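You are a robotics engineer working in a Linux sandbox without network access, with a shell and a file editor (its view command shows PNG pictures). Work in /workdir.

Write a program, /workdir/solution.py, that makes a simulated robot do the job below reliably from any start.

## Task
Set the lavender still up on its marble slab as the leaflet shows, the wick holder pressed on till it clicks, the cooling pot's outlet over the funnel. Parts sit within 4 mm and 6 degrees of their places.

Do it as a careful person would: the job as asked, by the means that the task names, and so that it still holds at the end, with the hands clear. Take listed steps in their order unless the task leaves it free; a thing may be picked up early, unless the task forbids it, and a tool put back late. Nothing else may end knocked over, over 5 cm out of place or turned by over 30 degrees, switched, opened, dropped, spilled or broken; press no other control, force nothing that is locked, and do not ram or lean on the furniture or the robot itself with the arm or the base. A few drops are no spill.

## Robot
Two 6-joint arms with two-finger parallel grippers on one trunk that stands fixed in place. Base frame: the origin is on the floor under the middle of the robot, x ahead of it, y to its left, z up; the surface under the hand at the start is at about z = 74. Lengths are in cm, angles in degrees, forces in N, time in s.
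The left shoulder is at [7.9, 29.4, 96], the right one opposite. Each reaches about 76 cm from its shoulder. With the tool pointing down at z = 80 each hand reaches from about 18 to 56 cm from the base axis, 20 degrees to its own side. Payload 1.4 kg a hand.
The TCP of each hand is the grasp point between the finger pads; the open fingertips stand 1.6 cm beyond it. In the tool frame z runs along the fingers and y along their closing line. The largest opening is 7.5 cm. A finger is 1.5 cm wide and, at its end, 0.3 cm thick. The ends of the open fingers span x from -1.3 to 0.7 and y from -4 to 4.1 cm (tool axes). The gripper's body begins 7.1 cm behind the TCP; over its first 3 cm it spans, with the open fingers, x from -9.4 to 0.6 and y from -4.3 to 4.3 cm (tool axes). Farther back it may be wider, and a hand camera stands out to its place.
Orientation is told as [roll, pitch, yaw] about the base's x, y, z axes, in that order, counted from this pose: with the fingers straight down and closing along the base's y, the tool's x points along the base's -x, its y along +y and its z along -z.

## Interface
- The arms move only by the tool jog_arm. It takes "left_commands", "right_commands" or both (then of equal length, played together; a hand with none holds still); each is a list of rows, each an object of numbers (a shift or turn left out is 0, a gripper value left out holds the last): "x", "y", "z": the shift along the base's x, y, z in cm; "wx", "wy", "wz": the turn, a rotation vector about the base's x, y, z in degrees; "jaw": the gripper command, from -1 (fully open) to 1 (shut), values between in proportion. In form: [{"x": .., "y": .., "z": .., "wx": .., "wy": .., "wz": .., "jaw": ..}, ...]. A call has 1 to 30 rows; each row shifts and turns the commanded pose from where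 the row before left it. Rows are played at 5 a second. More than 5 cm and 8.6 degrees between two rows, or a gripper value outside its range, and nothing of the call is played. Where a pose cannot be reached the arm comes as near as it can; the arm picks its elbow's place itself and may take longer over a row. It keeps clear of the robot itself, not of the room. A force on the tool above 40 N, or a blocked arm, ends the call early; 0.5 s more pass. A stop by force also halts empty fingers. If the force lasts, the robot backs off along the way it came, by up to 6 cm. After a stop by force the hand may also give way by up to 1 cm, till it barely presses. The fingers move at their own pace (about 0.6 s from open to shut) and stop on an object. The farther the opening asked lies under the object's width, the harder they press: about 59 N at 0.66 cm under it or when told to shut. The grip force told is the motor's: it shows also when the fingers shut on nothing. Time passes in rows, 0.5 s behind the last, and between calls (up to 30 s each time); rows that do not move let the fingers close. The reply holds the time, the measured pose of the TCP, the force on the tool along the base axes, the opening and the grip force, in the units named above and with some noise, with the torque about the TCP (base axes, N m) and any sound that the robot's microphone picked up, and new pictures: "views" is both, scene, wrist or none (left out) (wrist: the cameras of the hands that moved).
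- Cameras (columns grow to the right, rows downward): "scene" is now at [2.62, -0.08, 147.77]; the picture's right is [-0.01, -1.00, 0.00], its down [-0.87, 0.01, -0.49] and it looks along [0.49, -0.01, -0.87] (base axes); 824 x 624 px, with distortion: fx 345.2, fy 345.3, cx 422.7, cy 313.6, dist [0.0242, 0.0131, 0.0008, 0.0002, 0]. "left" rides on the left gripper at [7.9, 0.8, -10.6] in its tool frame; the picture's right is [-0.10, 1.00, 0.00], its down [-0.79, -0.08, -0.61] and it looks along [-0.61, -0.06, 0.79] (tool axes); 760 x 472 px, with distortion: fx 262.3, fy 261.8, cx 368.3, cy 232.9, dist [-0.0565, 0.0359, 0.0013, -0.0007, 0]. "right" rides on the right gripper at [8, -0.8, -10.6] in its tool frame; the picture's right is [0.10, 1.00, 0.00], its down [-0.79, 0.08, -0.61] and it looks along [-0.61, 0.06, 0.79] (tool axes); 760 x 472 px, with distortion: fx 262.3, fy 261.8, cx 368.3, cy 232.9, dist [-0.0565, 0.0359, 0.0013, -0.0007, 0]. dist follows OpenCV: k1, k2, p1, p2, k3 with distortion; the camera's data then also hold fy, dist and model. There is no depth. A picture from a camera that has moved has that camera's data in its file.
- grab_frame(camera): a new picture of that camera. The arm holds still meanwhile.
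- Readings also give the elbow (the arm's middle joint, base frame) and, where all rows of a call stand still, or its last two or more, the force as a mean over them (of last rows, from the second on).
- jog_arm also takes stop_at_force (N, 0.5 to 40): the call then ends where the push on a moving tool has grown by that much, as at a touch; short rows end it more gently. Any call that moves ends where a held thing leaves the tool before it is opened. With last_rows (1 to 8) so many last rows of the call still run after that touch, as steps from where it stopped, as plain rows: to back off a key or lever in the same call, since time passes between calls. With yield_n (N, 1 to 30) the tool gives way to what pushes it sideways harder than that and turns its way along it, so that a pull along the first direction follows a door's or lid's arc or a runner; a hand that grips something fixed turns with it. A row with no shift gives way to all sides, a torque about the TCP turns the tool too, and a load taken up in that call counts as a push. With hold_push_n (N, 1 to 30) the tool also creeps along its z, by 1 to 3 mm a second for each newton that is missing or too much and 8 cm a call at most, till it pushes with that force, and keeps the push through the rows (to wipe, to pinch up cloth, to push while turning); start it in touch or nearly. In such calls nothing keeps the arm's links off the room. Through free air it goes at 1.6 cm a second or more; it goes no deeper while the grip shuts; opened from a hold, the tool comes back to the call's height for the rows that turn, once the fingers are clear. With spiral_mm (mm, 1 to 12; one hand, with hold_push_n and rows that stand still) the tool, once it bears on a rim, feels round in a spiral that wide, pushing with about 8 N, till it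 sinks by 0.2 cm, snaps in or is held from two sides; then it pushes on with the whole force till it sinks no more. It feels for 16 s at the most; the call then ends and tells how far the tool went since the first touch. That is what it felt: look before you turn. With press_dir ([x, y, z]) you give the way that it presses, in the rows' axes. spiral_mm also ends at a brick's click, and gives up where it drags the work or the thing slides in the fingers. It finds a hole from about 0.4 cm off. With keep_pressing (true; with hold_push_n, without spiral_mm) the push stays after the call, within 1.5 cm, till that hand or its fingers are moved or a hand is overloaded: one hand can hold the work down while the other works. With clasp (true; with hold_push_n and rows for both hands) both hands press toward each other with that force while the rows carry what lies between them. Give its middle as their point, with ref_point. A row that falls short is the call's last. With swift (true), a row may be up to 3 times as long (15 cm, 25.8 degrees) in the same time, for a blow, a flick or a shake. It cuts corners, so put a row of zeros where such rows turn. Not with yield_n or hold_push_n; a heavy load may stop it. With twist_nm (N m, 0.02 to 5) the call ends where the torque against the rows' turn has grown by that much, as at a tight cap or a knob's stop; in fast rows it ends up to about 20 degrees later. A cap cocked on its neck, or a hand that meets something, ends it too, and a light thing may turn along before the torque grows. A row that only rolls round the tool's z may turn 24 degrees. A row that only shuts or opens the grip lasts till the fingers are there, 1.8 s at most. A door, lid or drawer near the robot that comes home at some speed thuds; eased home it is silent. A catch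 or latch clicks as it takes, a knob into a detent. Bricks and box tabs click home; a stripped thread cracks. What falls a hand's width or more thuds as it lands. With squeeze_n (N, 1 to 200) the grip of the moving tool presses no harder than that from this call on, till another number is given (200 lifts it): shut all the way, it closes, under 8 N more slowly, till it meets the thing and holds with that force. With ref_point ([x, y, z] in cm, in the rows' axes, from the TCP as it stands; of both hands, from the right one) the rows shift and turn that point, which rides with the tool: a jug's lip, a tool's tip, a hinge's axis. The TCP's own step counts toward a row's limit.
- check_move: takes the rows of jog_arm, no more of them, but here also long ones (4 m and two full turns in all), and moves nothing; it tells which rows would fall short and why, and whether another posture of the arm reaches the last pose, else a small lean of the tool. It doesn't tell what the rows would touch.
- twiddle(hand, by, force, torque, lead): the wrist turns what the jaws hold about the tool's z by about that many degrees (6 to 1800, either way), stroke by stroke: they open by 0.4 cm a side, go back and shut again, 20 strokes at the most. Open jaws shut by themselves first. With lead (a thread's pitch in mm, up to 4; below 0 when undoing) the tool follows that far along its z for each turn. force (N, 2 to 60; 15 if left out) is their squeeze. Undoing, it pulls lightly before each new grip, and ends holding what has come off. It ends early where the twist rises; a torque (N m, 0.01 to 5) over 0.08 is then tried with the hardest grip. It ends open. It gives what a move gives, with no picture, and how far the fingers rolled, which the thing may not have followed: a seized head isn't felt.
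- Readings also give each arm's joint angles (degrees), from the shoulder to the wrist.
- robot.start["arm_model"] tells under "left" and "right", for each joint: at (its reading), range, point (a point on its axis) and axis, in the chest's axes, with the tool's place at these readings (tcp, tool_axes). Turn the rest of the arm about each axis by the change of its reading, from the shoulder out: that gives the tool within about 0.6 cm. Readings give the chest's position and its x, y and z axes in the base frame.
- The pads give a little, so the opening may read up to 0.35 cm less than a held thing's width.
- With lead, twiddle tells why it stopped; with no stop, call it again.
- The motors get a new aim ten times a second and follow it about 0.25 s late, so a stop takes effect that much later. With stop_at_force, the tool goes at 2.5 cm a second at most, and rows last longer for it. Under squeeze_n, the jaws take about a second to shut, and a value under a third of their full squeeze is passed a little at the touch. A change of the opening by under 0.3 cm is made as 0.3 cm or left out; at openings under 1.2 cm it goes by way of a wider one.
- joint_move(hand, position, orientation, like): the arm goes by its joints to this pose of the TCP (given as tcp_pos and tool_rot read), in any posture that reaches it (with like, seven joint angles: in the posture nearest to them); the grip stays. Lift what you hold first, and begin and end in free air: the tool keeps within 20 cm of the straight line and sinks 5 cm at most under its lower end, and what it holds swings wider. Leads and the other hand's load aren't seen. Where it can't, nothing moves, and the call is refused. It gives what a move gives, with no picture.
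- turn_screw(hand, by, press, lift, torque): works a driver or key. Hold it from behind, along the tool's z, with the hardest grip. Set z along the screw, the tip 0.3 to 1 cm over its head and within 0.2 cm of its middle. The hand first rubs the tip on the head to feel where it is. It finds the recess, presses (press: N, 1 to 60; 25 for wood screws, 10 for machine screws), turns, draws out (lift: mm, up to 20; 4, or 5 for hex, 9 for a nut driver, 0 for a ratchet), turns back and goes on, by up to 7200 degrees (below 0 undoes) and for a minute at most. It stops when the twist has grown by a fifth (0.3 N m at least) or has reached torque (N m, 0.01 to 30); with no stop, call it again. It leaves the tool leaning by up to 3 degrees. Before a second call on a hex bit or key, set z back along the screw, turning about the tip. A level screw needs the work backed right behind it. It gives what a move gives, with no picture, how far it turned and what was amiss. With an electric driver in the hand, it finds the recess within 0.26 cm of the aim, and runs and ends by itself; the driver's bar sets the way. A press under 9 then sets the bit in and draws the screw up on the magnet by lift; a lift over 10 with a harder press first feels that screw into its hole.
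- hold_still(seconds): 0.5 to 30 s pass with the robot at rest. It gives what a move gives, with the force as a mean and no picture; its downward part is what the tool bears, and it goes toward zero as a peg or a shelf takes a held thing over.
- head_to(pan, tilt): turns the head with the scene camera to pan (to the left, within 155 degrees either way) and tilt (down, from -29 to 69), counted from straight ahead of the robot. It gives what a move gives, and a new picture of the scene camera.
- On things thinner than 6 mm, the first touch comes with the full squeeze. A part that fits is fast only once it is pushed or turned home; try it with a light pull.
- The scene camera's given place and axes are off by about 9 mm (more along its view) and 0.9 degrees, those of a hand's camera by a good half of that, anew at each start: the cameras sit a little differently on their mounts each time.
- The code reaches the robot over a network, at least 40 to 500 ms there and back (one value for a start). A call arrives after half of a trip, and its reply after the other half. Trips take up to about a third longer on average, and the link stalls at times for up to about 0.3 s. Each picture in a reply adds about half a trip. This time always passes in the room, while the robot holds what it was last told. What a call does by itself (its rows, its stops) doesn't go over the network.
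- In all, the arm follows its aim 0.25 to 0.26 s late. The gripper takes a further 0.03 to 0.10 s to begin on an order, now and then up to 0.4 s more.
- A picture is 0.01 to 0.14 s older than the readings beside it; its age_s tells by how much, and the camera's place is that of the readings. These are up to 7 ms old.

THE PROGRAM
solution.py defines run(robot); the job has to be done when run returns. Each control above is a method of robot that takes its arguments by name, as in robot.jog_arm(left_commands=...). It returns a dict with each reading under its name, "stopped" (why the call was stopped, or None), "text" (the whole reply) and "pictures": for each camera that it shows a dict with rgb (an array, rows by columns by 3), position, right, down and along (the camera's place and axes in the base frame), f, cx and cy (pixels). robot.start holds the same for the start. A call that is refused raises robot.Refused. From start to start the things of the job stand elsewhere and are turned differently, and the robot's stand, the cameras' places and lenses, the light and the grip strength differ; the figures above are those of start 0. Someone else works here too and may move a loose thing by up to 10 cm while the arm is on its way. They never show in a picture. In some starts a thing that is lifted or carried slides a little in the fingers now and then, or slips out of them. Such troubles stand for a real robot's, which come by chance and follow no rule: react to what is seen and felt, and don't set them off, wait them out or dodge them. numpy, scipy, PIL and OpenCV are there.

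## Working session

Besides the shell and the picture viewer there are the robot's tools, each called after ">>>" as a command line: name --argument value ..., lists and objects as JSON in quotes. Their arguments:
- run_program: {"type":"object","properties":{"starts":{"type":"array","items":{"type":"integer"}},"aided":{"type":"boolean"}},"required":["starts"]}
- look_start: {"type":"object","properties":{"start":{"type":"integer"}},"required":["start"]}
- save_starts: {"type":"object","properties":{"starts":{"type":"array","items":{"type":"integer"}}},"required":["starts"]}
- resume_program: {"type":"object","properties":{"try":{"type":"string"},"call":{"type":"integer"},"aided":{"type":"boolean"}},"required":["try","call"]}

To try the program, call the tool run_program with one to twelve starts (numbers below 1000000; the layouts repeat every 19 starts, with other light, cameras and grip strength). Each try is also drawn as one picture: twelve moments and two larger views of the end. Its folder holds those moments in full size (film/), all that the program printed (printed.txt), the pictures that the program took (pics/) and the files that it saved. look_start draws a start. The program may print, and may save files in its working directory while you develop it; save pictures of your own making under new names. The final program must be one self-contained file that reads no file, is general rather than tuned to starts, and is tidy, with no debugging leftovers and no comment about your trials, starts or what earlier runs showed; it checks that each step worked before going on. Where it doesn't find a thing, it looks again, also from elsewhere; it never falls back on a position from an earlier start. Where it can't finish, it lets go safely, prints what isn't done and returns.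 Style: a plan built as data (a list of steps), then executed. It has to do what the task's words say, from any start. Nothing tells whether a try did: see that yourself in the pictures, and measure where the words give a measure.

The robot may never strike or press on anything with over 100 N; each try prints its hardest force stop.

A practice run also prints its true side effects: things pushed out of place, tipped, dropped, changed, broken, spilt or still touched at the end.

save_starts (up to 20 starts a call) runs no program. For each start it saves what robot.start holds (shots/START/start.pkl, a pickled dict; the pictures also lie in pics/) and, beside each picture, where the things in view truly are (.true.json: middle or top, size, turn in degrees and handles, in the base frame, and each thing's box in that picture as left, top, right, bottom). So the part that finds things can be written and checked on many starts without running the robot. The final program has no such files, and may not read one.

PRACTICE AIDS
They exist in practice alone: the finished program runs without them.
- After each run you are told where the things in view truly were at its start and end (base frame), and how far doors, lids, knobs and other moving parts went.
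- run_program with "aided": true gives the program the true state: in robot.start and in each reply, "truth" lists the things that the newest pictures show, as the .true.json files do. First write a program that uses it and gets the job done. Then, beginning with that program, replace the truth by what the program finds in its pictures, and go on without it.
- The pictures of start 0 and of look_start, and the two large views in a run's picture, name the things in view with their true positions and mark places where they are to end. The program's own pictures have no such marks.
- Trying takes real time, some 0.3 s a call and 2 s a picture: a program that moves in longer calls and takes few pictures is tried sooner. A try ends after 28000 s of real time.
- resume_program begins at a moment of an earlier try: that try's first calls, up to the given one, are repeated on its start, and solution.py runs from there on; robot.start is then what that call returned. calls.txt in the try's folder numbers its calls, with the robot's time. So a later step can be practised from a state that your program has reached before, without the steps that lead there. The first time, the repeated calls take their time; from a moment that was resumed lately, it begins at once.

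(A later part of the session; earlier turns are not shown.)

```bash
cd /workdir/dev; wc -l src/*.py; cat src/10_geometry.py src/20_arm.py src/30_kit.py
```

```text
   291 src/10_geometry.py
   117 src/20_arm.py
   169 src/30_kit.py
   222 src/40_sight.py
    88 src/42_fit.py
   134 src/45_find.py
   131 src/50_belief.py
   120 src/55_scene.py
   171 src/60_control.py
    96 src/70_plan.py
   159 src/72_grips.py
   365 src/80_job.py
  2063 total
"""Sets the lavender still up on its marble slab, step by step as the leaflet shows.

The head camera finds the parts by colour and outline. The hand cameras then fit the edges of
the parts' shapes; a Kalman filter turns these fits into the poses of the parts and into the
errors of the arms and cameras. Every part is gripped, carried along a checked route, lined up
with its seat by sight, set down and looked at again before the next one is begun.

Lengths are in cm. Poses are 4 x 4 matrices, joint angles are in degrees.
"""
from collections import Counter
from contextlib import suppress
from dataclasses import dataclass, replace
from functools import cache, cached_property
from itertools import islice, product

import cv2
import numpy as np
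from numpy.lib.stride_tricks import sliding_window_view
from scipy.linalg import block_diag
from scipy.ndimage import gaussian_filter1d, map_coordinates
from scipy.optimize import linear_sum_assignment
from scipy.sparse.csgraph import dijkstra
from scipy.spatial.transform import Rotation

TABLE = 74.0
UP = np.array([0.0, 0.0, 1.0])
LEVEL = np.array([1.0, 1.0, 0.0])


class Trouble(Exception):
    """An action did not work; the step may be tried again."""


# ------------------------------------------------------------------------------ rigid motions

def norm(v):
    return np.sqrt(np.sum(np.square(v), axis=-1))


def unit(v):
    return v / (norm(v)[..., None] + 1e-12)


def skew(v):
    return np.array([[0, -v[2], v[1]], [v[2], 0, -v[0]], [-v[1], v[0], 0]], float)


def rotation(vector):
    return cv2.Rodrigues(np.asarray(vector, float))[0]


def rotation_vector(matrix):
    return Rotation.from_matrix(matrix).as_rotvec()


def pose(at=(0, 0, 0), axes=np.eye(3)):
    at = np.asarray(at, float)
    result = np.zeros(np.broadcast_shapes(at.shape[:-1], axes.shape[:-2]) + (4, 4))
    result[..., :3, :3], result[..., :3, 3], result[..., 3, 3] = axes, at, 1
    return result


def about(axis, degrees):
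    """Rotation matrices about one axis, for one angle or many."""
    angle, k = np.radians(degrees)[..., None, None], skew(axis)
    return np.eye(3) + np.sin(angle) * k + (1 - np.cos(angle)) * (k @ k)


def standing(at, yaw=0.0):
    return pose(at, about(UP, yaw))


def raised(frames, height):
    result = frames + np.zeros(np.shape(height) + (4, 4))
    result[..., 2, 3] += height
    return result


def apply(frame, points):
    return points @ np.swapaxes(frame[..., :3, :3], -1, -2) + frame[..., None, :3, 3]


def local(frame, points):
    return (points - frame[:3, 3]) @ frame[:3, :3]


def nudged(frame, motion):
    """The frame shifted by motion[:3] and turned by motion[3:] about its own origin."""
    return pose(frame[:3, 3] + motion[:3], rotation(motion[3:]) @ frame[:3, :3])


def motion_between(start, end):
    return np.r_[end[:3, 3] - start[:3, 3], rotation_vector(end[:3, :3] @ start[:3, :3].T)]


def carried(lever):
    """Maps the small motion of a point of a rigid body to that of a point a lever further."""
    result = np.eye(6)
    result[:3, 3:] = -skew(lever)
    return result


def heading(vector):
    return np.degrees(np.arctan2(vector[..., 1], vector[..., 0]))


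def lean(frame):
    return np.degrees(np.arccos(np.clip(frame[..., 2, 2], -1, 1)))


def wrapped(angle, period=360.0):
    return (angle + period / 2) % period - period / 2


# ------------------------------------------------------------------------------------- shapes

AT_FOOT = 0.3
GRAZING = 0.7


class Lathe:
    """A body of revolution. Its profile runs anticlockwise through (r, z) or (r, z, weight).

    The weight tells how well the crease at that corner shows in pictures; unless it is given,
    only sharp corners show. Outlines always show, but shadows blur them at the foot.
    """
    CELL, BORDER = 0.1, 11.0

    def __init__(self, paint, profile, frame=np.eye(4), clarity=1.0):
        self.paint, self.frame, self.clarity = paint, frame, clarity
        self.rz = np.array([corner[:2] for corner in profile], float)
        self.run = np.diff(self.rz, axis=0)
        self.normal = unit(self.run[:, ::-1] * [1, -1])
        around = np.vstack([self.normal[-1], self.normal, self.normal[0]])
        sharp = np.sum(around[:-1] * around[1:], axis=1) < 0.5
        self.crease = np.array([c[2] if len(c) > 2 else s for c, s in zip(profile, sharp)], float)
        self.floor = self.rz[:, 1].min() - self.BORDER
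        self.field = None

    def edges(self, eye, gap):
        """Points, directions and weights of the creases and outlines that face the eye."""
        reach, azimuth = np.hypot(eye[0], eye[1]), np.arctan2(eye[1], eye[0])
        level = np.sum(self.normal * (self.rz[:-1] - [0, eye[2]]), axis=1)
        rows = [np.zeros((0, 7))]
        for i, (r, z) in enumerate(self.rz[:-1]):
            if r > 0 and self.crease[i] >= 0:
                count = max(12, int(2 * np.pi * r / gap))
                a = (np.arange(count) + 0.5) * 2 * np.pi / count
                before, after = (self.normal[j, 0] * reach * np.cos(a) > level[j] for j in (i - 1, i))
                weight = ((before ^ after) + (before & after) * self.crease[i]) * (1 if z else AT_FOOT)
                cos, sin = np.cos(a + azimuth), np.sin(a + azimuth)
                rows.append(np.c_[r * cos, r * sin, z + 0 * a, -sin, cos, 0 * a, weight])
            if abs(level[i]) < self.normal[i, 0] * reach:
                count = max(1, round(norm(self.run[i]) / gap))
                rs, zs = (self.rz[i] + (np.arange(count)[:, None] + 0.5) / count * self.run[i]).T
                dr, dz = unit(self.run[i])
                for a in azimuth + np.array([1, -1]) * np.arccos(level[i] / (self.normal[i, 0] * reach)):
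                    tail = np.tile([dr * np.cos(a), dr * np.sin(a), dz, GRAZING], (count, 1))
                    rows.append(np.c_[rs * np.cos(a), rs * np.sin(a), zs, tail])
        return np.vstack(rows)

    def hides(self, points, eye):
        ray, length = unit(eye - points), norm(eye - points)[:, None]
        rise = np.where(abs(self.run[:, 1]) < 1e-4, 1e-4, self.run[:, 1])
        slope = self.run[:, 0] / rise
        r0, r1 = self.rz[:-1, 0] + slope * (points[:, 2:] - self.rz[:-1, 1]), slope * ray[:, 2:]
        a = np.sum(ray[:, :2] ** 2, axis=1)[:, None] - r1 * r1 + 1e-12
        b = np.sum(points[:, :2] * ray[:, :2], axis=1)[:, None] - r0 * r1
        square = b * b - a * (np.sum(points[:, :2] ** 2, axis=1)[:, None] - r0 * r0)
        hit = np.zeros(len(points), bool)
        for sign in (1, -1):
            t = (sign * np.sqrt(np.maximum(square, 0)) - b) / a
            share = (points[:, 2:] + t * ray[:, 2:] - self.rz[:-1, 1]) / rise
            hit |= ((square > 1e-7) & (t > 0.06) & (t < length) & (share >= 0) & (share <= 1)).any(1)
        return hit

    def distance(self, points):
        if self.field is None:
            corners = (self.rz - [0, self.floor]) / self.CELL
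            inside = np.zeros(np.ceil(corners.max(0) + self.BORDER / self.CELL).astype(int)[::-1], np.uint8)
            cv2.fillPoly(inside, [np.round(corners * 16).astype(np.int32)], 1, shift=4)
            self.field = self.CELL * (cv2.distanceTransform(1 - inside, cv2.DIST_L2, 0)
                                      - cv2.distanceTransform(inside, cv2.DIST_L2, 0))
        cells = np.array([points[:, 2] - self.floor, norm(points[:, :2])]) / self.CELL
        return map_coordinates(self.field, cells, order=1, mode="nearest")

    def skin(self, gap):
        """Points spread over the surface."""
        rows = []
        for corner, run in zip(self.rz, self.run):
            count = int(norm(run) / gap) + 1
            for r, z in corner + (np.arange(count)[:, None] + 0.5) / count * run:
                a = np.linspace(0, 2 * np.pi, int(2 * np.pi * r / gap) + 3, endpoint=False) + 7 * z
                rows.append(np.c_[r * np.cos(a), r * np.sin(a), z + 0 * a])
        return np.vstack(rows)


def rod(paint, start, end, radius):
    run = np.subtract(end, start, dtype=float)
    axis = np.cross(UP, run)
    frame = pose(start, rotation(unit(axis + [1e-9, 0, 0]) * np.arctan2(norm(axis), run[2])))
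    return Lathe(paint, [(0, 0), (radius, 0, -1), (radius, norm(run), -1), (0, norm(run))], frame)


def tube(paint, bends, radius):
    return [rod(paint, (a[0], 0, a[1]), (b[0], 0, b[1]), radius) for a, b in zip(bends, bends[1:])]


def ring(paint, inner, outer, low, high, x=0.0, crease=1.0, clarity=1.0):
    corners = [(inner, low), (outer, low), (outer, high), (inner, high), (inner, low)]
    return Lathe(paint, [(r, z, crease) for r, z in corners], pose((x, 0, 0)), clarity)


class Block:
    """A box between two corners."""

    def __init__(self, paint, low, high, frame=np.eye(4), crease=1.0, clarity=1.0):
        self.paint, self.frame, self.crease, self.clarity = paint, frame, crease, clarity
        self.low, self.high = np.array(low, float), np.array(high, float)

    def edges(self, eye, gap):
        rows = []
        faces = ((self.low, eye < self.low), (self.high, eye > self.high))
        for axis, (first, first_shows), (second, second_shows) in product(range(3), faces, faces):
            start, direction = self.low.copy(), np.eye(3)[axis]
            start[axis - 1], start[axis - 2] = first[axis - 1], second[axis - 2]
            length = (self.high - self.low)[axis]
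            count = int(length / gap) + 1
            points = start + (np.arange(count)[:, None] + 0.5) / count * length * direction
            weight = (0, 1, self.crease)[int(first_shows[axis - 1]) + int(second_shows[axis - 2])]
            rows.append(np.c_[points, np.tile(np.r_[direction, weight * (1 if start[2] else AT_FOOT)], (count, 1))])
        return np.vstack(rows)

    def hides(self, points, eye):
        ray = eye - points + 1e-9
        a, b = (self.low + 0.02 - points) / ray, (self.high - 0.02 - points) / ray
        enter, leave = np.minimum(a, b).max(1), np.maximum(a, b).min(1)
        return (enter < leave) & (leave > 0) & (enter < 1)

    def distance(self, points):
        beyond = np.maximum(self.low - points, points - self.high)
        return norm(np.maximum(beyond, 0)) + np.minimum(beyond.max(1), 0)

    def skin(self, gap):
        ticks = [np.linspace(a, b, int((b - a) / gap) + 2) for a, b in zip(self.low, self.high)]
        points = np.array(list(product(*ticks)))
        return points[self.distance(points) > -1e-6]


class Part:
    """A rigid thing made of shapes, with the ways in which it may be gripped.

    Its origin lies under its upright axis. Turning it about that axis by `period` degrees
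    changes nothing; 0 stands for a round part. It is found by its `paint` around the point
    `mark`, and it goes into its seat by its `feet`. Its `tip` is the point that shows its yaw.
    Its `weight` is in N. If it falls over, it comes to lie at a tilt of `topples` degrees.
    """

    def __init__(self, paint, shapes, grips=(), weight=0.0, period=0, feet=((0, 0, 0),), mark=None, tip=None,
                 topples=None):
        self.paint, self.shapes, self.grips, self.weight, self.period = paint, shapes, grips, weight, period
        self.feet, self.tip, self.topples = np.array(feet, float), tip, topples
        self.skin = np.vstack([apply(shape.frame, shape.skin(1.5)) for shape in shapes])
        self.height = self.skin[:, 2].max()
        self.middle = (self.skin.min(0) + self.skin.max(0)) / 2
        self.radius = norm(self.skin - self.middle).max()
        self.mark = self.middle if mark is None else np.array(mark, float)

    def resting(self, tilt=0.0):
        """Its pose on a level top at the origin, with its mark right above that."""
        axes = about((0, 1, 0), tilt)
        lowest = min(apply(pose(axes=axes) @ shape.frame, shape.skin(0.15))[:, 2].min() for shape in self.shapes) if tilt else 0
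        return pose(np.r_[-(axes @ self.mark)[:2], -lowest], axes)

    def edges(self, eye, gap):
        rows = []
        for shape in self.shapes:
            found = shape.edges(local(shape.frame, eye), gap)
            rows.append(np.c_[apply(shape.frame, found[:, :3]), found[:, 3:6] @ shape.frame[:3, :3].T,
                              found[:, 6] * shape.clarity])
        rows = np.vstack(rows)
        rows = rows[rows[:, 6] > 0.01]
        return rows[~self.hides(rows[:, :3], eye)]

    def hides(self, points, eye):
        return np.any([s.hides(local(s.frame, points), local(s.frame, eye)) for s in self.shapes], axis=0)

    def distance(self, points):
        return np.min([s.distance(local(s.frame, points)) for s in self.shapes], axis=0)


# ---------------------------------------------------------------------------------- arm model

SIDES = {"left": 1, "right": -1}
JOINT_LOW = np.array([-143, -83, 25, -84, 8, -113])
JOINT_HIGH = np.array([168, 113, 165, 84, 172, 113])
STRAIGHT_AHEAD = np.array([0, 0, 90, 0, 90, 0])
POINTING_DOWN = np.diag([-1.0, 1.0, -1.0])
WIDEST = 7.5
PAD = np.array([-0.2, 0, 0.9])
FINGERTIP = np.array([(0.7, 0, 1.85), (-0.55, 0, 1.85)])
MOUNTS = {"left": pose((7.95, 0.78, -10.59), rotation((-0.4964, -0.5471, 1.6018))),
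          "right": pose((7.97, -0.76, -10.58), rotation((-0.5333, -0.4837, 1.4157)))}
# One finger's outline as its camera sees it: x, y outward from the pad, z in the tool frame.
FINGER = np.array([(-4.8, 0.02, -4.2), (-1.6, 0, 0.47), (-0.52, 0, 1.58), (0.48, 0, 1.56),
                   (0.57, 0.21, 1.49), (0.6, 0.68, -1.24), (0.58, 1.89, -4.07)])


def aim(azimuth, pitch):
    """Tool axes with a level closing line, leaning by pitch from straight down toward azimuth."""
    return about(UP, azimuth) @ about((0, -1, 0), pitch) @ POINTING_DOWN


def finger_spheres():
    rows = []
    for z in (1.65, 1.05, 0.3, -0.5, -1.4, -2.4, -3.5, -4.7, -6.0):
        radius = np.interp(z, (-6.0, -4.1, -1.3, 1.5), (1.5, 1.05, 0.42, 0.17))
        front, back = 0.7 - radius, np.interp(z, (-6.5, 0.4, 1.6), (-8.3, -1.5, -0.4)) + radius
        count = int((front - back) / max(0.6, 1.5 * radius)) + 2
        rows += [(x, radius, z, radius) for x in np.linspace(front, back, count)]
    return np.array(rows)


class Linkage:
    """The nominal kinematics of one arm, and spheres that fill its links."""

    def __init__(self, hand):
        self.side = side = SIDES[hand]
        self.base = np.array([6, 30 * side, 96.0])
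        self.pivots = self.base + [(0, 0, 0), (2, 0, 0), (2, 0, 26.4), (26.5, 0, 32.4), (33.9, 0, 32.4), (33.9, 0, 32.4)]
        self.axes = np.array([(0, 0, -side), (0, 1, 0), (0, 1, 0), (0, 1, 0), (0, 0, side), (-side, 0, 0)], float)
        self.tip = pose(self.base + (50.53, 0, 28), np.array([[0, 0, 1], [0, 1, 0], [-1, 0, 0.0]]))
        self.limbs = [(1, [(2, 0, z, 5) for z in (8, 14, 20)] + [(2, 0, 26.4, 6.5)]),
                      (2, [(x, 0, 32.4, 4.2) for x in (4, 9, 14, 18, 22, 26.5)]),
                      (3, [(33.9, 0, 39.4, 4.7), (30, 0, 36, 3)]),
                      (4, [(33.9, 0, 32.4, 4.0)])]
        camera = apply(MOUNTS[hand], np.array(list(product((-0.5, 0.5), (-0.5, 0.5), (-1.55, -0.55)))))
        stalk = np.linspace(camera.mean(0), (-2, 0, -13.5), 8)[1:]
        body = [(x, y, -8.4, 1.9) for x in (-1, -4.4, -7.8) for y in (-2.9, 0, 2.9)]
        self.hand = np.array(body + [(-4.4, 0, -11, 3.4), (-4.4, 0, -13.8, 3.4)]
                             + [(*point, 0.62) for point in np.vstack([camera, stalk])])
        self.finger = finger_spheres()
        self.limb_count = sum(len(rows) for _, rows in self.limbs)

    def frames(self, joints):
        """How each link has moved from the straight-ahead posture."""
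        result, frame = [], np.eye(4)
        for pivot, axis, angle in zip(self.pivots, self.axes, np.moveaxis(joints - STRAIGHT_AHEAD, -1, 0)):
            turn = about(axis, angle)
            frame = frame @ pose(pivot - turn @ pivot, turn)
            result.append(frame)
        return result

    def tool(self, joints):
        return self.frames(joints)[-1] @ self.tip

    def jacobian(self, joints, point):
        """The motion of a point that rides with the tool, for each degree of each joint."""
        frames = np.array(self.frames(joints))
        axes = np.einsum("jab,jb->ja", frames[:, :3, :3], self.axes)
        pivots = apply(frames, self.pivots[:, None])[:, 0]
        return np.radians(np.c_[np.cross(axes, point - pivots), axes].T)

    def weight_moments(self, joints):
        """The torque of the arm's own weight on each joint, in N m."""
        frames = self.frames(joints)
        links = ((1, (2, 0, 13), 14), (2, (14, 0, 30), 10), (3, (32, 0, 35), 4.5), (4, (34, 0, 32), 4), (5, (42, 0, 31.5), 7))
        return sum(-weight / 100 * np.degrees(self.jacobian(joints, apply(frames[k], self.base + at)[0])[2])
                   * (np.arange(6) <= k) for k, at, weight in links)

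    def solve(self, tools):
        """The joint angles for tool poses; NaN where they are out of reach."""
        x, z = tools[..., :3, 0], tools[..., :3, 2]
        wrist = tools[..., :3, 3] - 16.63 * z - 4.4 * x - self.base
        azimuth = heading(wrist)
        axes = about(UP, -azimuth) @ tools[..., :3, :3]
        swing = np.degrees(np.arcsin(np.clip(axes[..., 1, 2], -1, 1)))
        dip = np.arctan2(-axes[..., 2, 2], axes[..., 0, 2])
        rest = about(UP, -swing) @ about((0, 1, 0), -np.degrees(dip)) @ axes
        roll = np.degrees(np.arctan2(rest[..., 1, 0], -rest[..., 2, 0]))
        out, up = norm(wrist[..., :2]) - 2 - 7.4 * np.cos(dip), wrist[..., 2] + 7.4 * np.sin(dip)
        upper, lower = 26.4, np.hypot(24.5, 6)
        cosine = (out ** 2 + up ** 2 - upper ** 2 - lower ** 2) / (2 * upper * lower)
        bend = np.arccos(np.where(abs(cosine) <= 1, cosine, np.nan))
        shoulder = np.degrees(np.arctan2(out, up) - np.arctan2(lower * np.sin(bend), upper + lower * np.cos(bend)))
        elbow = np.degrees(bend + np.arctan2(6, 24.5))
        return np.stack([-self.side * azimuth, shoulder, elbow, np.degrees(dip) - shoulder - elbow + 90,
                         90 + self.side * swing, -self.side * roll], axis=-1)

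    def spheres(self, joints, opening, load=np.zeros((0, 3))):
        """Centres and radii: first the fingers, then a load given in the tool frame, hand, arm."""
        frames = self.frames(joints)
        finger = self.finger + [0, opening / 2, 0, 0]
        riding = np.vstack([finger, finger * [1, -1, 1, 1], np.c_[load, np.zeros(len(load))], self.hand])
        groups = [(frames[-1] @ self.tip, riding)]
        groups += [(frames[link], np.array(rows) + np.r_[self.base, 0]) for link, rows in self.limbs]
        return (np.concatenate([apply(frame, rows[:, :3]) for frame, rows in groups], axis=-2),
                np.concatenate([rows[:, 3] for _, rows in groups]))


def joint_room(joints):
    """Degrees left to the nearest joint limit; negative where a pose is out of reach."""
    return np.nan_to_num(np.minimum(joints - JOINT_LOW, JOINT_HIGH - joints).min(-1), nan=-1)


LINKAGES = {hand: Linkage(hand) for hand in SIDES}




# ------------------------------------------------------------------------------------ the kit

AZIMUTHS = np.arange(0, 360, 5.0)
PITCHES = np.array([-30, -15, 0, 15, 25, 35, 42, 47, 50, 52, 54, 56, 58, 59.5, 61, 65, 70, 75.0])


@dataclass(frozen=True)
class Grip:
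    """A grip across an upright band: its width, and how far down the fingertips reach.

    A pinch on a wall lies `beside` the part's axis by the wall's radius. A `meagre` grip
    catches only the top of the band with the pads' ends; it serves where no other can be reached.
    """
    width: float
    tips: float
    beside: float = 0.0
    squeeze: float = 60.0
    steepest: float = 75.0
    meagre: bool = False

    @property
    def opening(self):
        return min(self.width + 2.0, WIDEST)

    @cached_property
    def tools(self):
        """Tool poses in the part's frame, a row for each pitch and a column for each azimuth."""
        axes = aim(*np.meshgrid(AZIMUTHS, PITCHES[PITCHES <= self.steepest]))
        pad = PAD + (0, 0, 0.35 * self.meagre)
        height = self.tips - (axes[..., 2, :] @ (FINGERTIP - pad).T).min(-1)
        return pose(height[..., None] * UP + axes @ ((0, self.beside, 0) - pad), axes)


def wall_grips(width, tips, radius):
    return [Grip(width, tips, side * radius, steepest=50) for side in (1, -1)]


KIT = {
    "slab": Part("white", [
        Block("white", (-15.49, -6.78, 0), (15.49, 6.78, 1.33), crease=0.6),
        ring("brass", 2.42, 3.58, 1.33, 2, x=-9.3, crease=0.6),
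        ring("brass", 3.0, 3.21, 1.33, 2, x=4.21, crease=0.6),
        ring("brass", 2.32, 2.5, 1.33, 2, x=11.44, crease=0.6),
    ], period=360),
    "burner": Part("brass", [
        Lathe("brass", [(0, 0), (2.03, 0), (2.2, 0.18), (2.2, 2.07, 1), (1.76, 2.4), (0.6, 2.4, 0.5),
                        (0.6, 3.08), (0.48, 3.2, 0.4), (0, 3.2)]),
    ], [Grip(4.4, 1.0), Grip(4.4, 1.3, meagre=True)], weight=0.7, topples=90),
    "wick holder": Part("grey", [
        Lathe("steel", [(0, 0), (1.05, 0), (1.05, 1.3), (0, 1.3)]),
        ring("grey", 0, 1.05, 1.28, 1.3, clarity=0),
        Lathe("white", [(0, 1.3), (0.33, 1.3, 0.3), (0.33, 1.9), (0, 1.9)]),
    ], [Grip(2.1, 0.2), Grip(2.1, 0.55, meagre=True)], weight=0.1, topples=90),
    "trivet": Part("black", [
        *(ring("black", 3.85, 4.25, low, low + 0.97, crease=0.15) for low in (0, 4.83)),
        *(Block("black", (3.88, -0.68, 0.97), (4.17, 0.68, 4.83), standing((0, 0, 0), yaw), crease=0)
          for yaw in (45, 135, 225, 315)),
    ], wall_grips(0.5, 4.1, 4.03), weight=1.5, period=90),
    "boiler": Part("copper", [
        Lathe("copper", [(0, 0), (3.6, 0), (3.6, 0.72, 0), (4.45, 0.72, 0), (4.94, 1.98), (4.94, 3.13),
                         (4.21, 4.59), (2.9, 5.58, 1), (2.9, 7.4), (2.65, 7.4, 1), (2.56, 7.1),
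                         (2.56, 0.7, 0), (0, 0.7)]),
    ], [Grip(5.85, 5.8)], weight=2.3),
    "column": Part("copper", [
        Lathe("copper", [(1.87, 0, 0), (2.31, 0), (2.31, 1.2, 0), (2.88, 1.2), (2.88, 5.72), (2.64, 5.72, 1),
                         (2.56, 5.4), (2.56, 1.45, 0), (1.87, 1.45, 0), (1.87, 0, 0)]),
    ], [Grip(5.8, 3.4)], weight=0.7, topples=90),
    "sieve": Part("purple", [
        Lathe("steel", [(0, 0), (2.4, 0), (2.4, 2.8), (0.3, 2.8, 0), (0.3, 4.6, 0), (0.65, 4.6), (0.65, 6), (0, 6)]),
        ring("purple", 0.4, 2.1, 2.8, 2.9, clarity=0),
    ], [Grip(1.3, 4.4)], weight=0.4, topples=90),
    "dome": Part("copper", [
        Lathe("copper", [(0, 0), (2.3, 0), (2.3, 1, 0), (2.88, 1, 0), (3.39, 1.84), (3.39, 2.79),
                         (2.53, 3.91), (1.14, 4.98, 1), (1.14, 6.6), (0.83, 6.6, 0.3), (0.69, 6.4, 1),
                         (0.69, 5, 0), (0, 5)]),
    ], [Grip(2.32, 5.1)], weight=1.0),
    "flask": Part("blue", [
        Lathe("blue", [(0, 0), (1.9, 0), (2.1, 0.24), (2.1, 2.37, 0.7), (0.91, 3.46, 0.3), (0.93, 5), (0.7, 5, 0.5),
                       (0.59, 4.83), (0.59, 3, 0), (0, 3)]),
    ], [Grip(2.0, 3.55, squeeze=22)], weight=0.5, topples=90),
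    "funnel": Part("white", [
        Lathe("white", [(0, 0), (0.4, 0), (0.54, 0.22), (0.54, 0.9), (1.8, 2.1, 1), (1.8, 2.92),
                        (1.48, 2.92), (1.48, 2.13, 0.5), (0.15, 1.1), (0, 1.1)]),
    ], [Grip(3.6, 1.4, squeeze=22), Grip(3.6, 2.0, squeeze=22, meagre=True)], weight=0.1, topples=56),
    "pedestal": Part("walnut", [
        Lathe("walnut", [(0, 0), (2.66, 0), (2.79, 0.18), (2.79, 0.93, 0.7), (1.57, 2.16, 0.3), (1.57, 4.39),
                         (2.79, 5.59, 1), (2.79, 7), (2.23, 7, 0.3), (2.07, 6.8, 0.7), (2.07, 6.41, 0.5), (0, 6.41)]),
    ], [Grip(5.6, 5.1)], weight=0.95, topples=90),
    "pot": Part("copper", [
        Lathe("copper", [(0, 0), (1.9, 0), (1.9, 0.6, 0), (3.42, 0.6), (3.42, 7.2), (3.53, 7.53), (3.2, 7.53, 1),
                         (3.13, 7.2), (3.13, 0.9, 0), (0, 0.9)]),
        *tube("brass", [(3.3, 1.96), (6.9, 1.74), (7.2, 1.45), (7.2, 1)], 0.28),
    ], wall_grips(0.45, 5.4, 3.27), weight=1.3, period=360, mark=(0, 0, 3.8), tip=(6, 0, 2.2)),
    "coil": Part("copper", [
        Lathe("brass", [(0, 0), (3, 0), (3, 0.28, 0.5), (0, 0.28)]),
        ring("copper", 1.6, 2.45, 0.28, 6.2, clarity=0),
        rod("brass", (0, 0, 6.2), (0, 0, 8.42), 0.48),
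        Lathe("brass", [(0, 8.42), (1.14, 8.42), (1.14, 10.5), (0.83, 10.5, 0.3), (0.69, 10.3, 1),
                        (0.69, 9, 0), (0, 9)]),
    ], [Grip(2.3, 8.35)], weight=1.1, topples=95),
    "pipe": Part("copper", [
        Lathe("brass", [(0, 4.7), (0.45, 4.7), (0.57, 4.9), (0.57, 5.88, 0), (1.03, 5.88, 0.3), (1.03, 6.26),
                        (0.77, 6.26, 0), (0.77, 9.48), (0.48, 9.48, 0.5), (0.48, 8.2, 0), (0, 8.2)]),
        Lathe("brass", [(0, 0), (0.45, 0), (0.57, 0.2), (0.57, 1.18, 0), (1.03, 1.18, 0.3), (1.03, 1.7), (0, 1.7)],
              pose((13.52, 0, 0))),
        *tube("copper", [(0.3, 7.16), (4.54, 7.87), (10.32, 6.19), (13.08, 4.68), (13.54, 3.8), (13.52, 1.7)], 0.55),
    ], [Grip(1.6, 6.7), Grip(1.6, 7.95)], weight=1.0, period=360, feet=[(0, 0, 4.7), (13.52, 0, 0)], tip=(14.2, 0, 3)),
    "thermometer": Part("white", [
        Lathe("steel", [(0, 0), (0.16, 0), (0.27, 0.2), (0.27, 1.2, 0), (1.49, 1.2), (1.48, 2.3), (0, 2.3)]),
        ring("white", 0, 1.4, 2.29, 2.31, clarity=0),
    ], [Grip(3.05, 0.7, squeeze=22), Grip(3.05, 1.45, squeeze=22, meagre=True)], weight=0.25, topples=42),
    "pipe rest": Part("wood", [
        Block("wood", (-2.25, -7.02, 0), (15.78, 2.0, 1.76), crease=0.5),
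        Lathe("wood", [(0, 1.76), (1.27, 1.76, 0), (1.27, 6.48), (0, 6.48)]),
    ], period=360, mark=(6.75, -2.5, 1.76)),
    "leaflet": Part("white", [
        Block("white", (-21, 0, 0.1), (21, 0.3, 30.6), pose(axes=about((1, 0, 0), -29.0))),
        Block("card", (-17, 10, 0), (17, 19.3, 14), clarity=0),
    ], period=360, mark=(0, 3, 5)),
}


@dataclass(frozen=True)
class Step:
    """Puts a part on its seat, a point in the frame of what it stands on, `depth` deep in it.

    On its way down it has to come `over` things of that height. A part with a second foot
    has that `also` in another part. `turn` is its yaw against the slab, the pipe rest or, on
    the bare table, the robot. The play in a wide seat is used to keep the stack `plumb` over
    that point of the slab. What a `delicate` part goes into is easily tipped.
    """
    part: str
    onto: str
    seat: tuple
    depth: float
    over: float = 0.0
    clicks: bool = False
    also: str = ""
    turn: float = 0.0
    plumb: tuple = ()
    delicate: bool = False

    @property
    def approach(self):
        """The height above the seat from which the part goes straight down."""
        return max(self.depth, self.over) + 2.0


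FIRE_RING, COOLER_RING, FLASK_RING = (-9.3, 0, 1.36), (4.21, 0, 1.36), (11.44, 0, 1.36)
PLAN = [
    Step("burner", "slab", FIRE_RING, 0.64),
    Step("wick holder", "burner", (0, 0, 2.4), 0.8, clicks=True),
    Step("trivet", "slab", FIRE_RING, 0.64, over=4.3),
    Step("boiler", "trivet", (0, 0, 5.06), 0.74, plumb=FIRE_RING),
    Step("column", "boiler", (0, 0, 6.17), 1.2, plumb=FIRE_RING),
    Step("sieve", "column", (0, 0, 1.48), 4.25),
    Step("dome", "column", (0, 0, 4.72), 1.0, over=2.8, plumb=FIRE_RING),
    Step("flask", "slab", FLASK_RING, 0.64),
    Step("funnel", "flask", (0, 0, 3.82), 1.18, delicate=True),
    Step("pedestal", "slab", COOLER_RING, 0.64),
    Step("pot", "pedestal", (0, 0, 6.41), 0.6, plumb=COOLER_RING),
    Step("coil", "pot", (0, 0, 0.92), 6.6, plumb=COOLER_RING),
    Step("pipe", "dome", (0, 0, 0.7), 1.2, also="coil"),
    Step("thermometer", "pipe", (0, 0, 8.33), 1.15),
]
PIPE_AT_REST = Step("pipe", "pipe rest", (0, 0, 0.6), 1.2)
PIPE_TURNS = (0, 20, -40, 40, -60, 60, -90, 90, 120, -120)
```

```bash
cd /workdir/dev; cat src/60_control.py src/70_plan.py
```

```text
# -------------------------------------------------------------------------------- arm control

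# Degrees by which each joint trails its command, and how that grows with the N m that it bears.
FRICTION_LAG = np.array([0.365, 0.4, 0.6, 1.05, 1.01, 0.79])
LAG_PER_MOMENT = np.array([0, 0.135, 0.079, 0.13, 0, 0])
SAG_PER_MOMENT = np.array([0, -0.029, -0.04, -0.025, 0, 0])
STICTION = np.array([0.12, 0.04, 0.16, 0.07, 0.09, 0.06])
STIFFNESS = np.radians([80, 80, 80, 10, 10, 10])
JITTER = np.array([0.125, 0.096, 0.165, 0.112, 0.177, 0.104])
COMMAND_NOISE = spreads(0.07, 0.13)
ROW_KEYS = ("x", "y", "z", "wx", "wy", "wz")


class Arm:
    """Drives one arm to joint readings, leading each joint by the lag of its friction and its load."""

    def __init__(self, robot, scene, hand):
        self.robot, self.scene, self.hand, self.linkage = robot, scene, hand, LINKAGES[hand]
        self.sense, self.lag, self.clicked = np.zeros(6), FRICTION_LAG, False
        self.read(robot.start)
        self.command = self.joints
        self.bear(0)

    @property
    def tool(self):
        return self.scene.frame(self.hand)

    def bear(self, load, point=PAD, doubt=0.0):
        """Sets the weight in N that hangs on a point of the tool; below 0, the tool presses down.

        While there is doubt about it, it is learned from how far the moves fall short.
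        """
        self.load, self.load_point, self.load_variance = load, point, doubt ** 2

    def give(self, joints):
        """The degrees by which each joint has to be led for each newton of load."""
        point = apply(self.linkage.tool(joints), self.load_point)[0]
        return np.degrees(self.linkage.jacobian(joints, point)[2]) / 100 / STIFFNESS

    def read(self, reply):
        axes = Rotation.from_euler("xyz", reply[self.hand + "_tool_rot"], degrees=True).as_matrix()
        self.joints = self.linkage.solve(pose(reply[self.hand + "_tcp_pos"], axes @ POINTING_DOWN))
        self.reply, self.opening = reply, reply[self.hand + "_gripper_width"]
        self.clicked |= any(sound in str(reply.get("heard")) for sound in ("snap", "click"))
        self.scene.moved(self.hand, self.joints, self.sense)
        self.scene.openings[self.hand] = self.opening

    def jog(self, rows, **options):
        self.read(self.robot.jog_arm(**{self.hand + "_commands": rows}, **options))
        if self.reply["stopped"]:
            self.command = self.joints
            raise Trouble(self.reply["stopped"])
        if "out of reach" in self.reply["text"]:
            reply = self.reply
            self.catch_up()
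            self.reply = reply

    def catch_up(self):
        """Gives the last command anew: a row that falls short changes it, and so does a stop of either arm."""
        tool = self.linkage.tool(self.command)
        turn = Rotation.from_matrix(tool[:3, :3] @ POINTING_DOWN).as_euler("xyz", degrees=True)
        with suppress(self.robot.Refused):
            self.read(self.robot.joint_move(hand=self.hand, position=tool[:3, 3].tolist(), orientation=turn.tolist(),
                                            like=np.insert(self.command, 2, 0).tolist()))

    def look(self):
        self.jog([{"z": 0.0}], views="wrist")

    def set_opening(self, opening, **options):
        self.jog([{"jaw": jaw_for(opening)}], **options)

    def lead(self, posture, moving=True):
        """The command that brings the joints to a posture."""
        moments, bent = self.linkage.weight_moments(posture), self.load * self.give(posture)
        lag = self.lag + LAG_PER_MOMENT * abs(moments - bent * STIFFNESS)
        lead = SAG_PER_MOMENT * moments + bent + self.sense * lag * np.where(moving, 1, 0.25)
        return np.clip(posture + lead, JOINT_LOW, JOINT_HIGH)

    def play(self, commands, opening=None, look=False):
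        """Plays one row for each command, comes to rest and, if asked, takes a picture."""
        tools, rows = self.linkage.tool(np.array([self.command, *commands])), []
        for start, end in zip(tools, tools[1:]):
            motion = motion_between(start, end) * np.repeat([1, np.degrees(1)], 3)
            count = int(max(norm(motion[:3]) / 4.9, norm(motion[3:]) / 8.4)) + 1
            rows += [dict(zip(ROW_KEYS, map(float, motion / count))) for _ in range(count)]
        rows += [{"z": 0.0}] * (1 + look)
        if opening is not None:
            rows[0]["jaw"] = jaw_for(opening)
        self.command = commands[-1]
        for begin in range(0, len(rows), 30):
            self.jog(rows[begin:begin + 30], **({"views": "wrist"} if look and begin + 30 >= len(rows) else {}))

    def push(self, posture, force, point):
        """Presses straight down with a point of the tool, on what it rests on in that posture."""
        self.bear(-force, point)
        self.play(np.linspace(self.command, self.lead(posture), 4)[1:])

    def follow(self, postures, **options):
        """Goes through postures, one a row, and learns the load from how far the joints fall short."""
        moving = abs(postures - self.joints).max(0) > 0.04
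        commands, last = [], self.joints
        for posture in postures:
            self.sense = np.clip(self.sense + (posture - last) / 0.05, -1, 1)
            commands.append(self.lead(posture, moving))
            last = posture
        self.play(commands, **options)
        give = self.give(last)
        gain = self.load_variance * give * moving * (abs(self.sense) == 1) / (2 * JITTER) ** 2
        self.load += gain @ (last - self.joints) / (1 + gain @ give)
        self.load_variance /= 1 + gain @ give

    def travel(self, waypoints, speed, **options):
        """Goes through postures in free air, easing into and out of each, and learns the joints' lag."""
        postures = []
        for start, end in zip(waypoints, waypoints[1:]):
            tools = self.linkage.tool(np.linspace(start, end, 9))
            turn = Rotation.from_matrix(tools[1:, :3, :3] @ tools[:-1, :3, :3].swapaxes(1, 2)).magnitude()
            steps = np.maximum(norm(np.diff(tools[:, :3, 3], axis=0)) / 4.4, np.degrees(turn) / 7.6)
            along = np.r_[0, np.cumsum(np.maximum(steps, abs(end - start).max() / 80) + 1e-9)] / speed
            strides = np.r_[0.5, np.ones(max(int(np.ceil(along[-1] - 1.4)), 0)), 0.65, 0.25]
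            shares = np.interp(np.cumsum(strides) / strides.sum() * along[-1], along, np.linspace(0, 1, 9))
            postures += list(start + shares[:, None] * (end - start))
        self.follow(np.array(postures), **options)
        self.lag = self.lag + 0.12 * (abs(end - start) > 2) * np.clip((end - self.joints) * self.sense, -0.5, 0.5)

    def posture(self, tool):
        joints = self.scene.posture(self.hand, tool)
        if joint_room(joints) < 0:
            raise Trouble(f"out of the {self.hand} arm's reach")
        return joints

    def glide(self, *tools, stride=1.3, **options):
        """Moves the tool along straight lines through poses, `stride` cm a row at most."""
        postures, start = [], self.linkage.tool(self.joints)
        for tool in tools:
            motion = motion_between(start, self.linkage.tool(self.posture(tool)))
            count = int(max(norm(motion[:3]) / stride, np.degrees(norm(motion[3:])) / 5)) + 1
            postures += [self.linkage.solve(nudged(start, motion * (k + 1) / count)) for k in range(count)]
            start = nudged(start, motion)
        postures.insert(-1, 0.7 * postures[-1] + 0.3 * ([self.joints] + postures)[-2])
        self.follow(np.array(postures), **options)

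    def trim(self, tool, point, weights, tolerance, tries=4):
        """Brings a point that rides with the tool to its goal, moving as few joints as will do.

        Each joint that moves adds its own jitter. Returns the weighted error that is left.
        """
        for attempt in range(tries + 1):
            now = self.tool @ pose(point)
            error = motion_between(now, tool @ pose(point)) * weights
            if norm(error) < tolerance or attempt == tries:
                break
            used = np.array(list(product((0, 1), repeat=6)))
            slopes = self.linkage.jacobian(self.joints, now[:3, 3]) * weights[:, None] * used[:, None]
            steps = np.linalg.pinv(slopes) @ error * used
            inverse = np.linalg.inv(self.linkage.jacobian(self.joints, self.tool[:3, 3]))
            noise = np.diag(JITTER ** 2) + inverse @ COMMAND_NOISE @ inverse.T
            risk = norm(error - np.einsum("nab,nb->na", slopes, steps)) ** 2 + np.einsum("nab,bc,nac->n", slopes, noise, slopes)
            risk += (0.012 * norm(steps) ** 2) ** 2
            if risk.argmin() == 0:
                break
            step = steps[risk.argmin()]
            step -= self.scene.errors[self.hand][BACKLASH] * (np.sign(step) - self.sense) * (step != 0)
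            self.follow(self.joints + np.array([[0.6], [1]]) * (step + STICTION * np.sign(step)))
        return norm(error)


def jaw_for(opening):
    return float(np.clip(1 - 2 * opening / WIDEST, -1, 1))


# ----------------------------------------------------------------------------------- planning

FAR = 4.0
TRAVEL_GAP = 2.6
PACE = np.array([0.2, 0.2, 0.16, 0.13, 0.13, 0.13])
TRUNK = Part("black", [Block("black", (-12, -42, 70), (13, 42, 91)), Block("black", (-6, -7, 91), (7, 7, 155))])
PARKED = {hand: LINKAGES[hand].solve(pose((25, 48 * side, 100), aim(40.0 * side, 0.0))) for hand, side in SIDES.items()}
OTHER = {"left": "right", "right": "left"}


class Room:
    """What one arm has to keep clear of, with the opening and the load that it has."""

    def __init__(self, scene, hand, things, opening, load=np.zeros((0, 3)), other_posture=None):
        self.linkage, self.things, self.opening, self.load = LINKAGES[hand], things, opening, load
        self.bias = scene.bias(hand, scene.postures[hand][0])
        other = LINKAGES[OTHER[hand]]
        centres, radii = other.spheres(PARKED[OTHER[hand]] if other_posture is None else other_posture, WIDEST)
        self.other_arm = [(centre, radius + 2) for centre, radius in zip(centres, radii) if radius > 3]

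    def gaps(self, joints):
        """The spheres' centres at these readings, and how far each is from touching anything."""
        centres, radii = self.linkage.spheres(joints + self.bias, self.opening, self.load)
        points, size = centres.reshape(-1, 3), np.tile(radii, len(joints))
        gap = np.minimum(points[:, 2] - TABLE - size, FAR)
        for part, frame in self.things:
            near = norm(points - apply(frame, part.middle)) < part.radius + size + FAR
            if near.any():
                gap[near] = np.minimum(gap[near], part.distance(local(frame, points[near])) - size[near])
        for centre, radius in self.other_arm:
            gap = np.minimum(gap, norm(points - centre) - radius - size)
        gap = gap.reshape(centres.shape[:2])
        count = len(radii) - self.linkage.limb_count
        hand = centres[:, :count]
        own = [TRUNK.distance(hand.reshape(-1, 3)).reshape(-1, count)]
        own += [norm(hand - centres[:, k, None]) - radii[k] + 1 for k in range(count, count + 8)]
        gap[:, :count] = np.minimum(gap[:, :count], np.min(own, axis=0) - radii[:count])
        return centres, gap

    def awkwardness(self, tools, lifts, care=1.0):
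        """How ill the arm is placed at tool poses and above them; infinite where it can't be there."""
        joints = self.linkage.solve(raised(tools[..., None, :, :], np.array(lifts))) - self.bias
        spare, bend = joint_room(joints).min(-1), joints[..., 2].min(-1) - JOINT_LOW[2]
        cost = np.where(spare > 2.5 * care, 3 * np.exp(-abs(spare) / 9) + 4 * np.exp(-abs(bend) / 14), np.inf)
        within = np.isfinite(cost)
        if within.any():
            gaps = self.gaps(joints[within].reshape(-1, 6))[1].reshape(within.sum(), len(lifts), -1).min(1)
            fingers, rest = np.split(gaps, [2 * len(self.linkage.finger)], axis=1)
            rest = rest.min(1)
            blocked = (fingers.min(1) < 0.08 * care) | (rest < 0.4 * care)
            cramped = 0.1 * np.exp(-abs(fingers) / 0.4).sum(1) + 5 * np.exp(-abs(rest) / 1.1) + 5 * np.exp(-abs(rest) / 0.3)
            cost[within] += np.where(blocked, np.inf, cramped)
        return cost

    def route(self, start, goal, random):
        """Waypoints from one posture to another by a lazily checked road map, and a safe speed."""
        ends = np.array([start, goal])
        end_centres, end_gaps = self.gaps(ends)

        def clear(postures):
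            centres, gap = self.gaps(postures)
            away = norm(centres[:, None] - end_centres)
            return (gap >= np.minimum((end_gaps - 0.25 + 0.1 * margin * away).min(1), margin)).all(1)

        def passable(a, b):
            return clear(np.linspace(a, b, int(abs(b - a) @ PACE * 2) + 3)[1:-1]).all()

        margin = TRAVEL_GAP
        if passable(start, goal):
            return ends, 1.0
        lifts = self.linkage.solve(raised(self.linkage.tool(ends)[:, None], np.array([3, 6, 10, 15, 21, 28])))
        for count, spread, margin in ((50, 0.6, TRAVEL_GAP), (160, 1.0, 1.9), (300, 1.5, 1.2)):
            strays = start + random.uniform(-0.1, 1.1, (count, 1)) * (goal - start)
            strays += spread * random.normal((0, -12, -5, 8, 0, 0), (14, 18, 20, 22, 14, 20), (count, 6))
            nodes = np.vstack([lifts.reshape(-1, 6), strays])
            nodes = nodes[joint_room(nodes) > 2]
            nodes = np.vstack([ends, nodes[clear(nodes)]])
            cost, checked = norm((nodes[:, None] - nodes) * PACE) + 1.0, set()
            cost[0, 1] = cost[1, 0] = np.inf
            for _ in range(120):
                length, before = dijkstra(cost, indices=0, return_predecessors=True)
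                if np.isinf(length[1]):
                    break
                path = [1]
                while path[0] != 0:
                    path.insert(0, before[path[0]])
                for a, b in zip(path, path[1:]):
                    if (a, b) not in checked and not passable(nodes[a], nodes[b]):
                        cost[a, b] = cost[b, a] = np.inf
                        break
                    checked.add((a, b))
                else:
                    return nodes[path], margin / TRAVEL_GAP
        raise Trouble("no free way for the arm")
```

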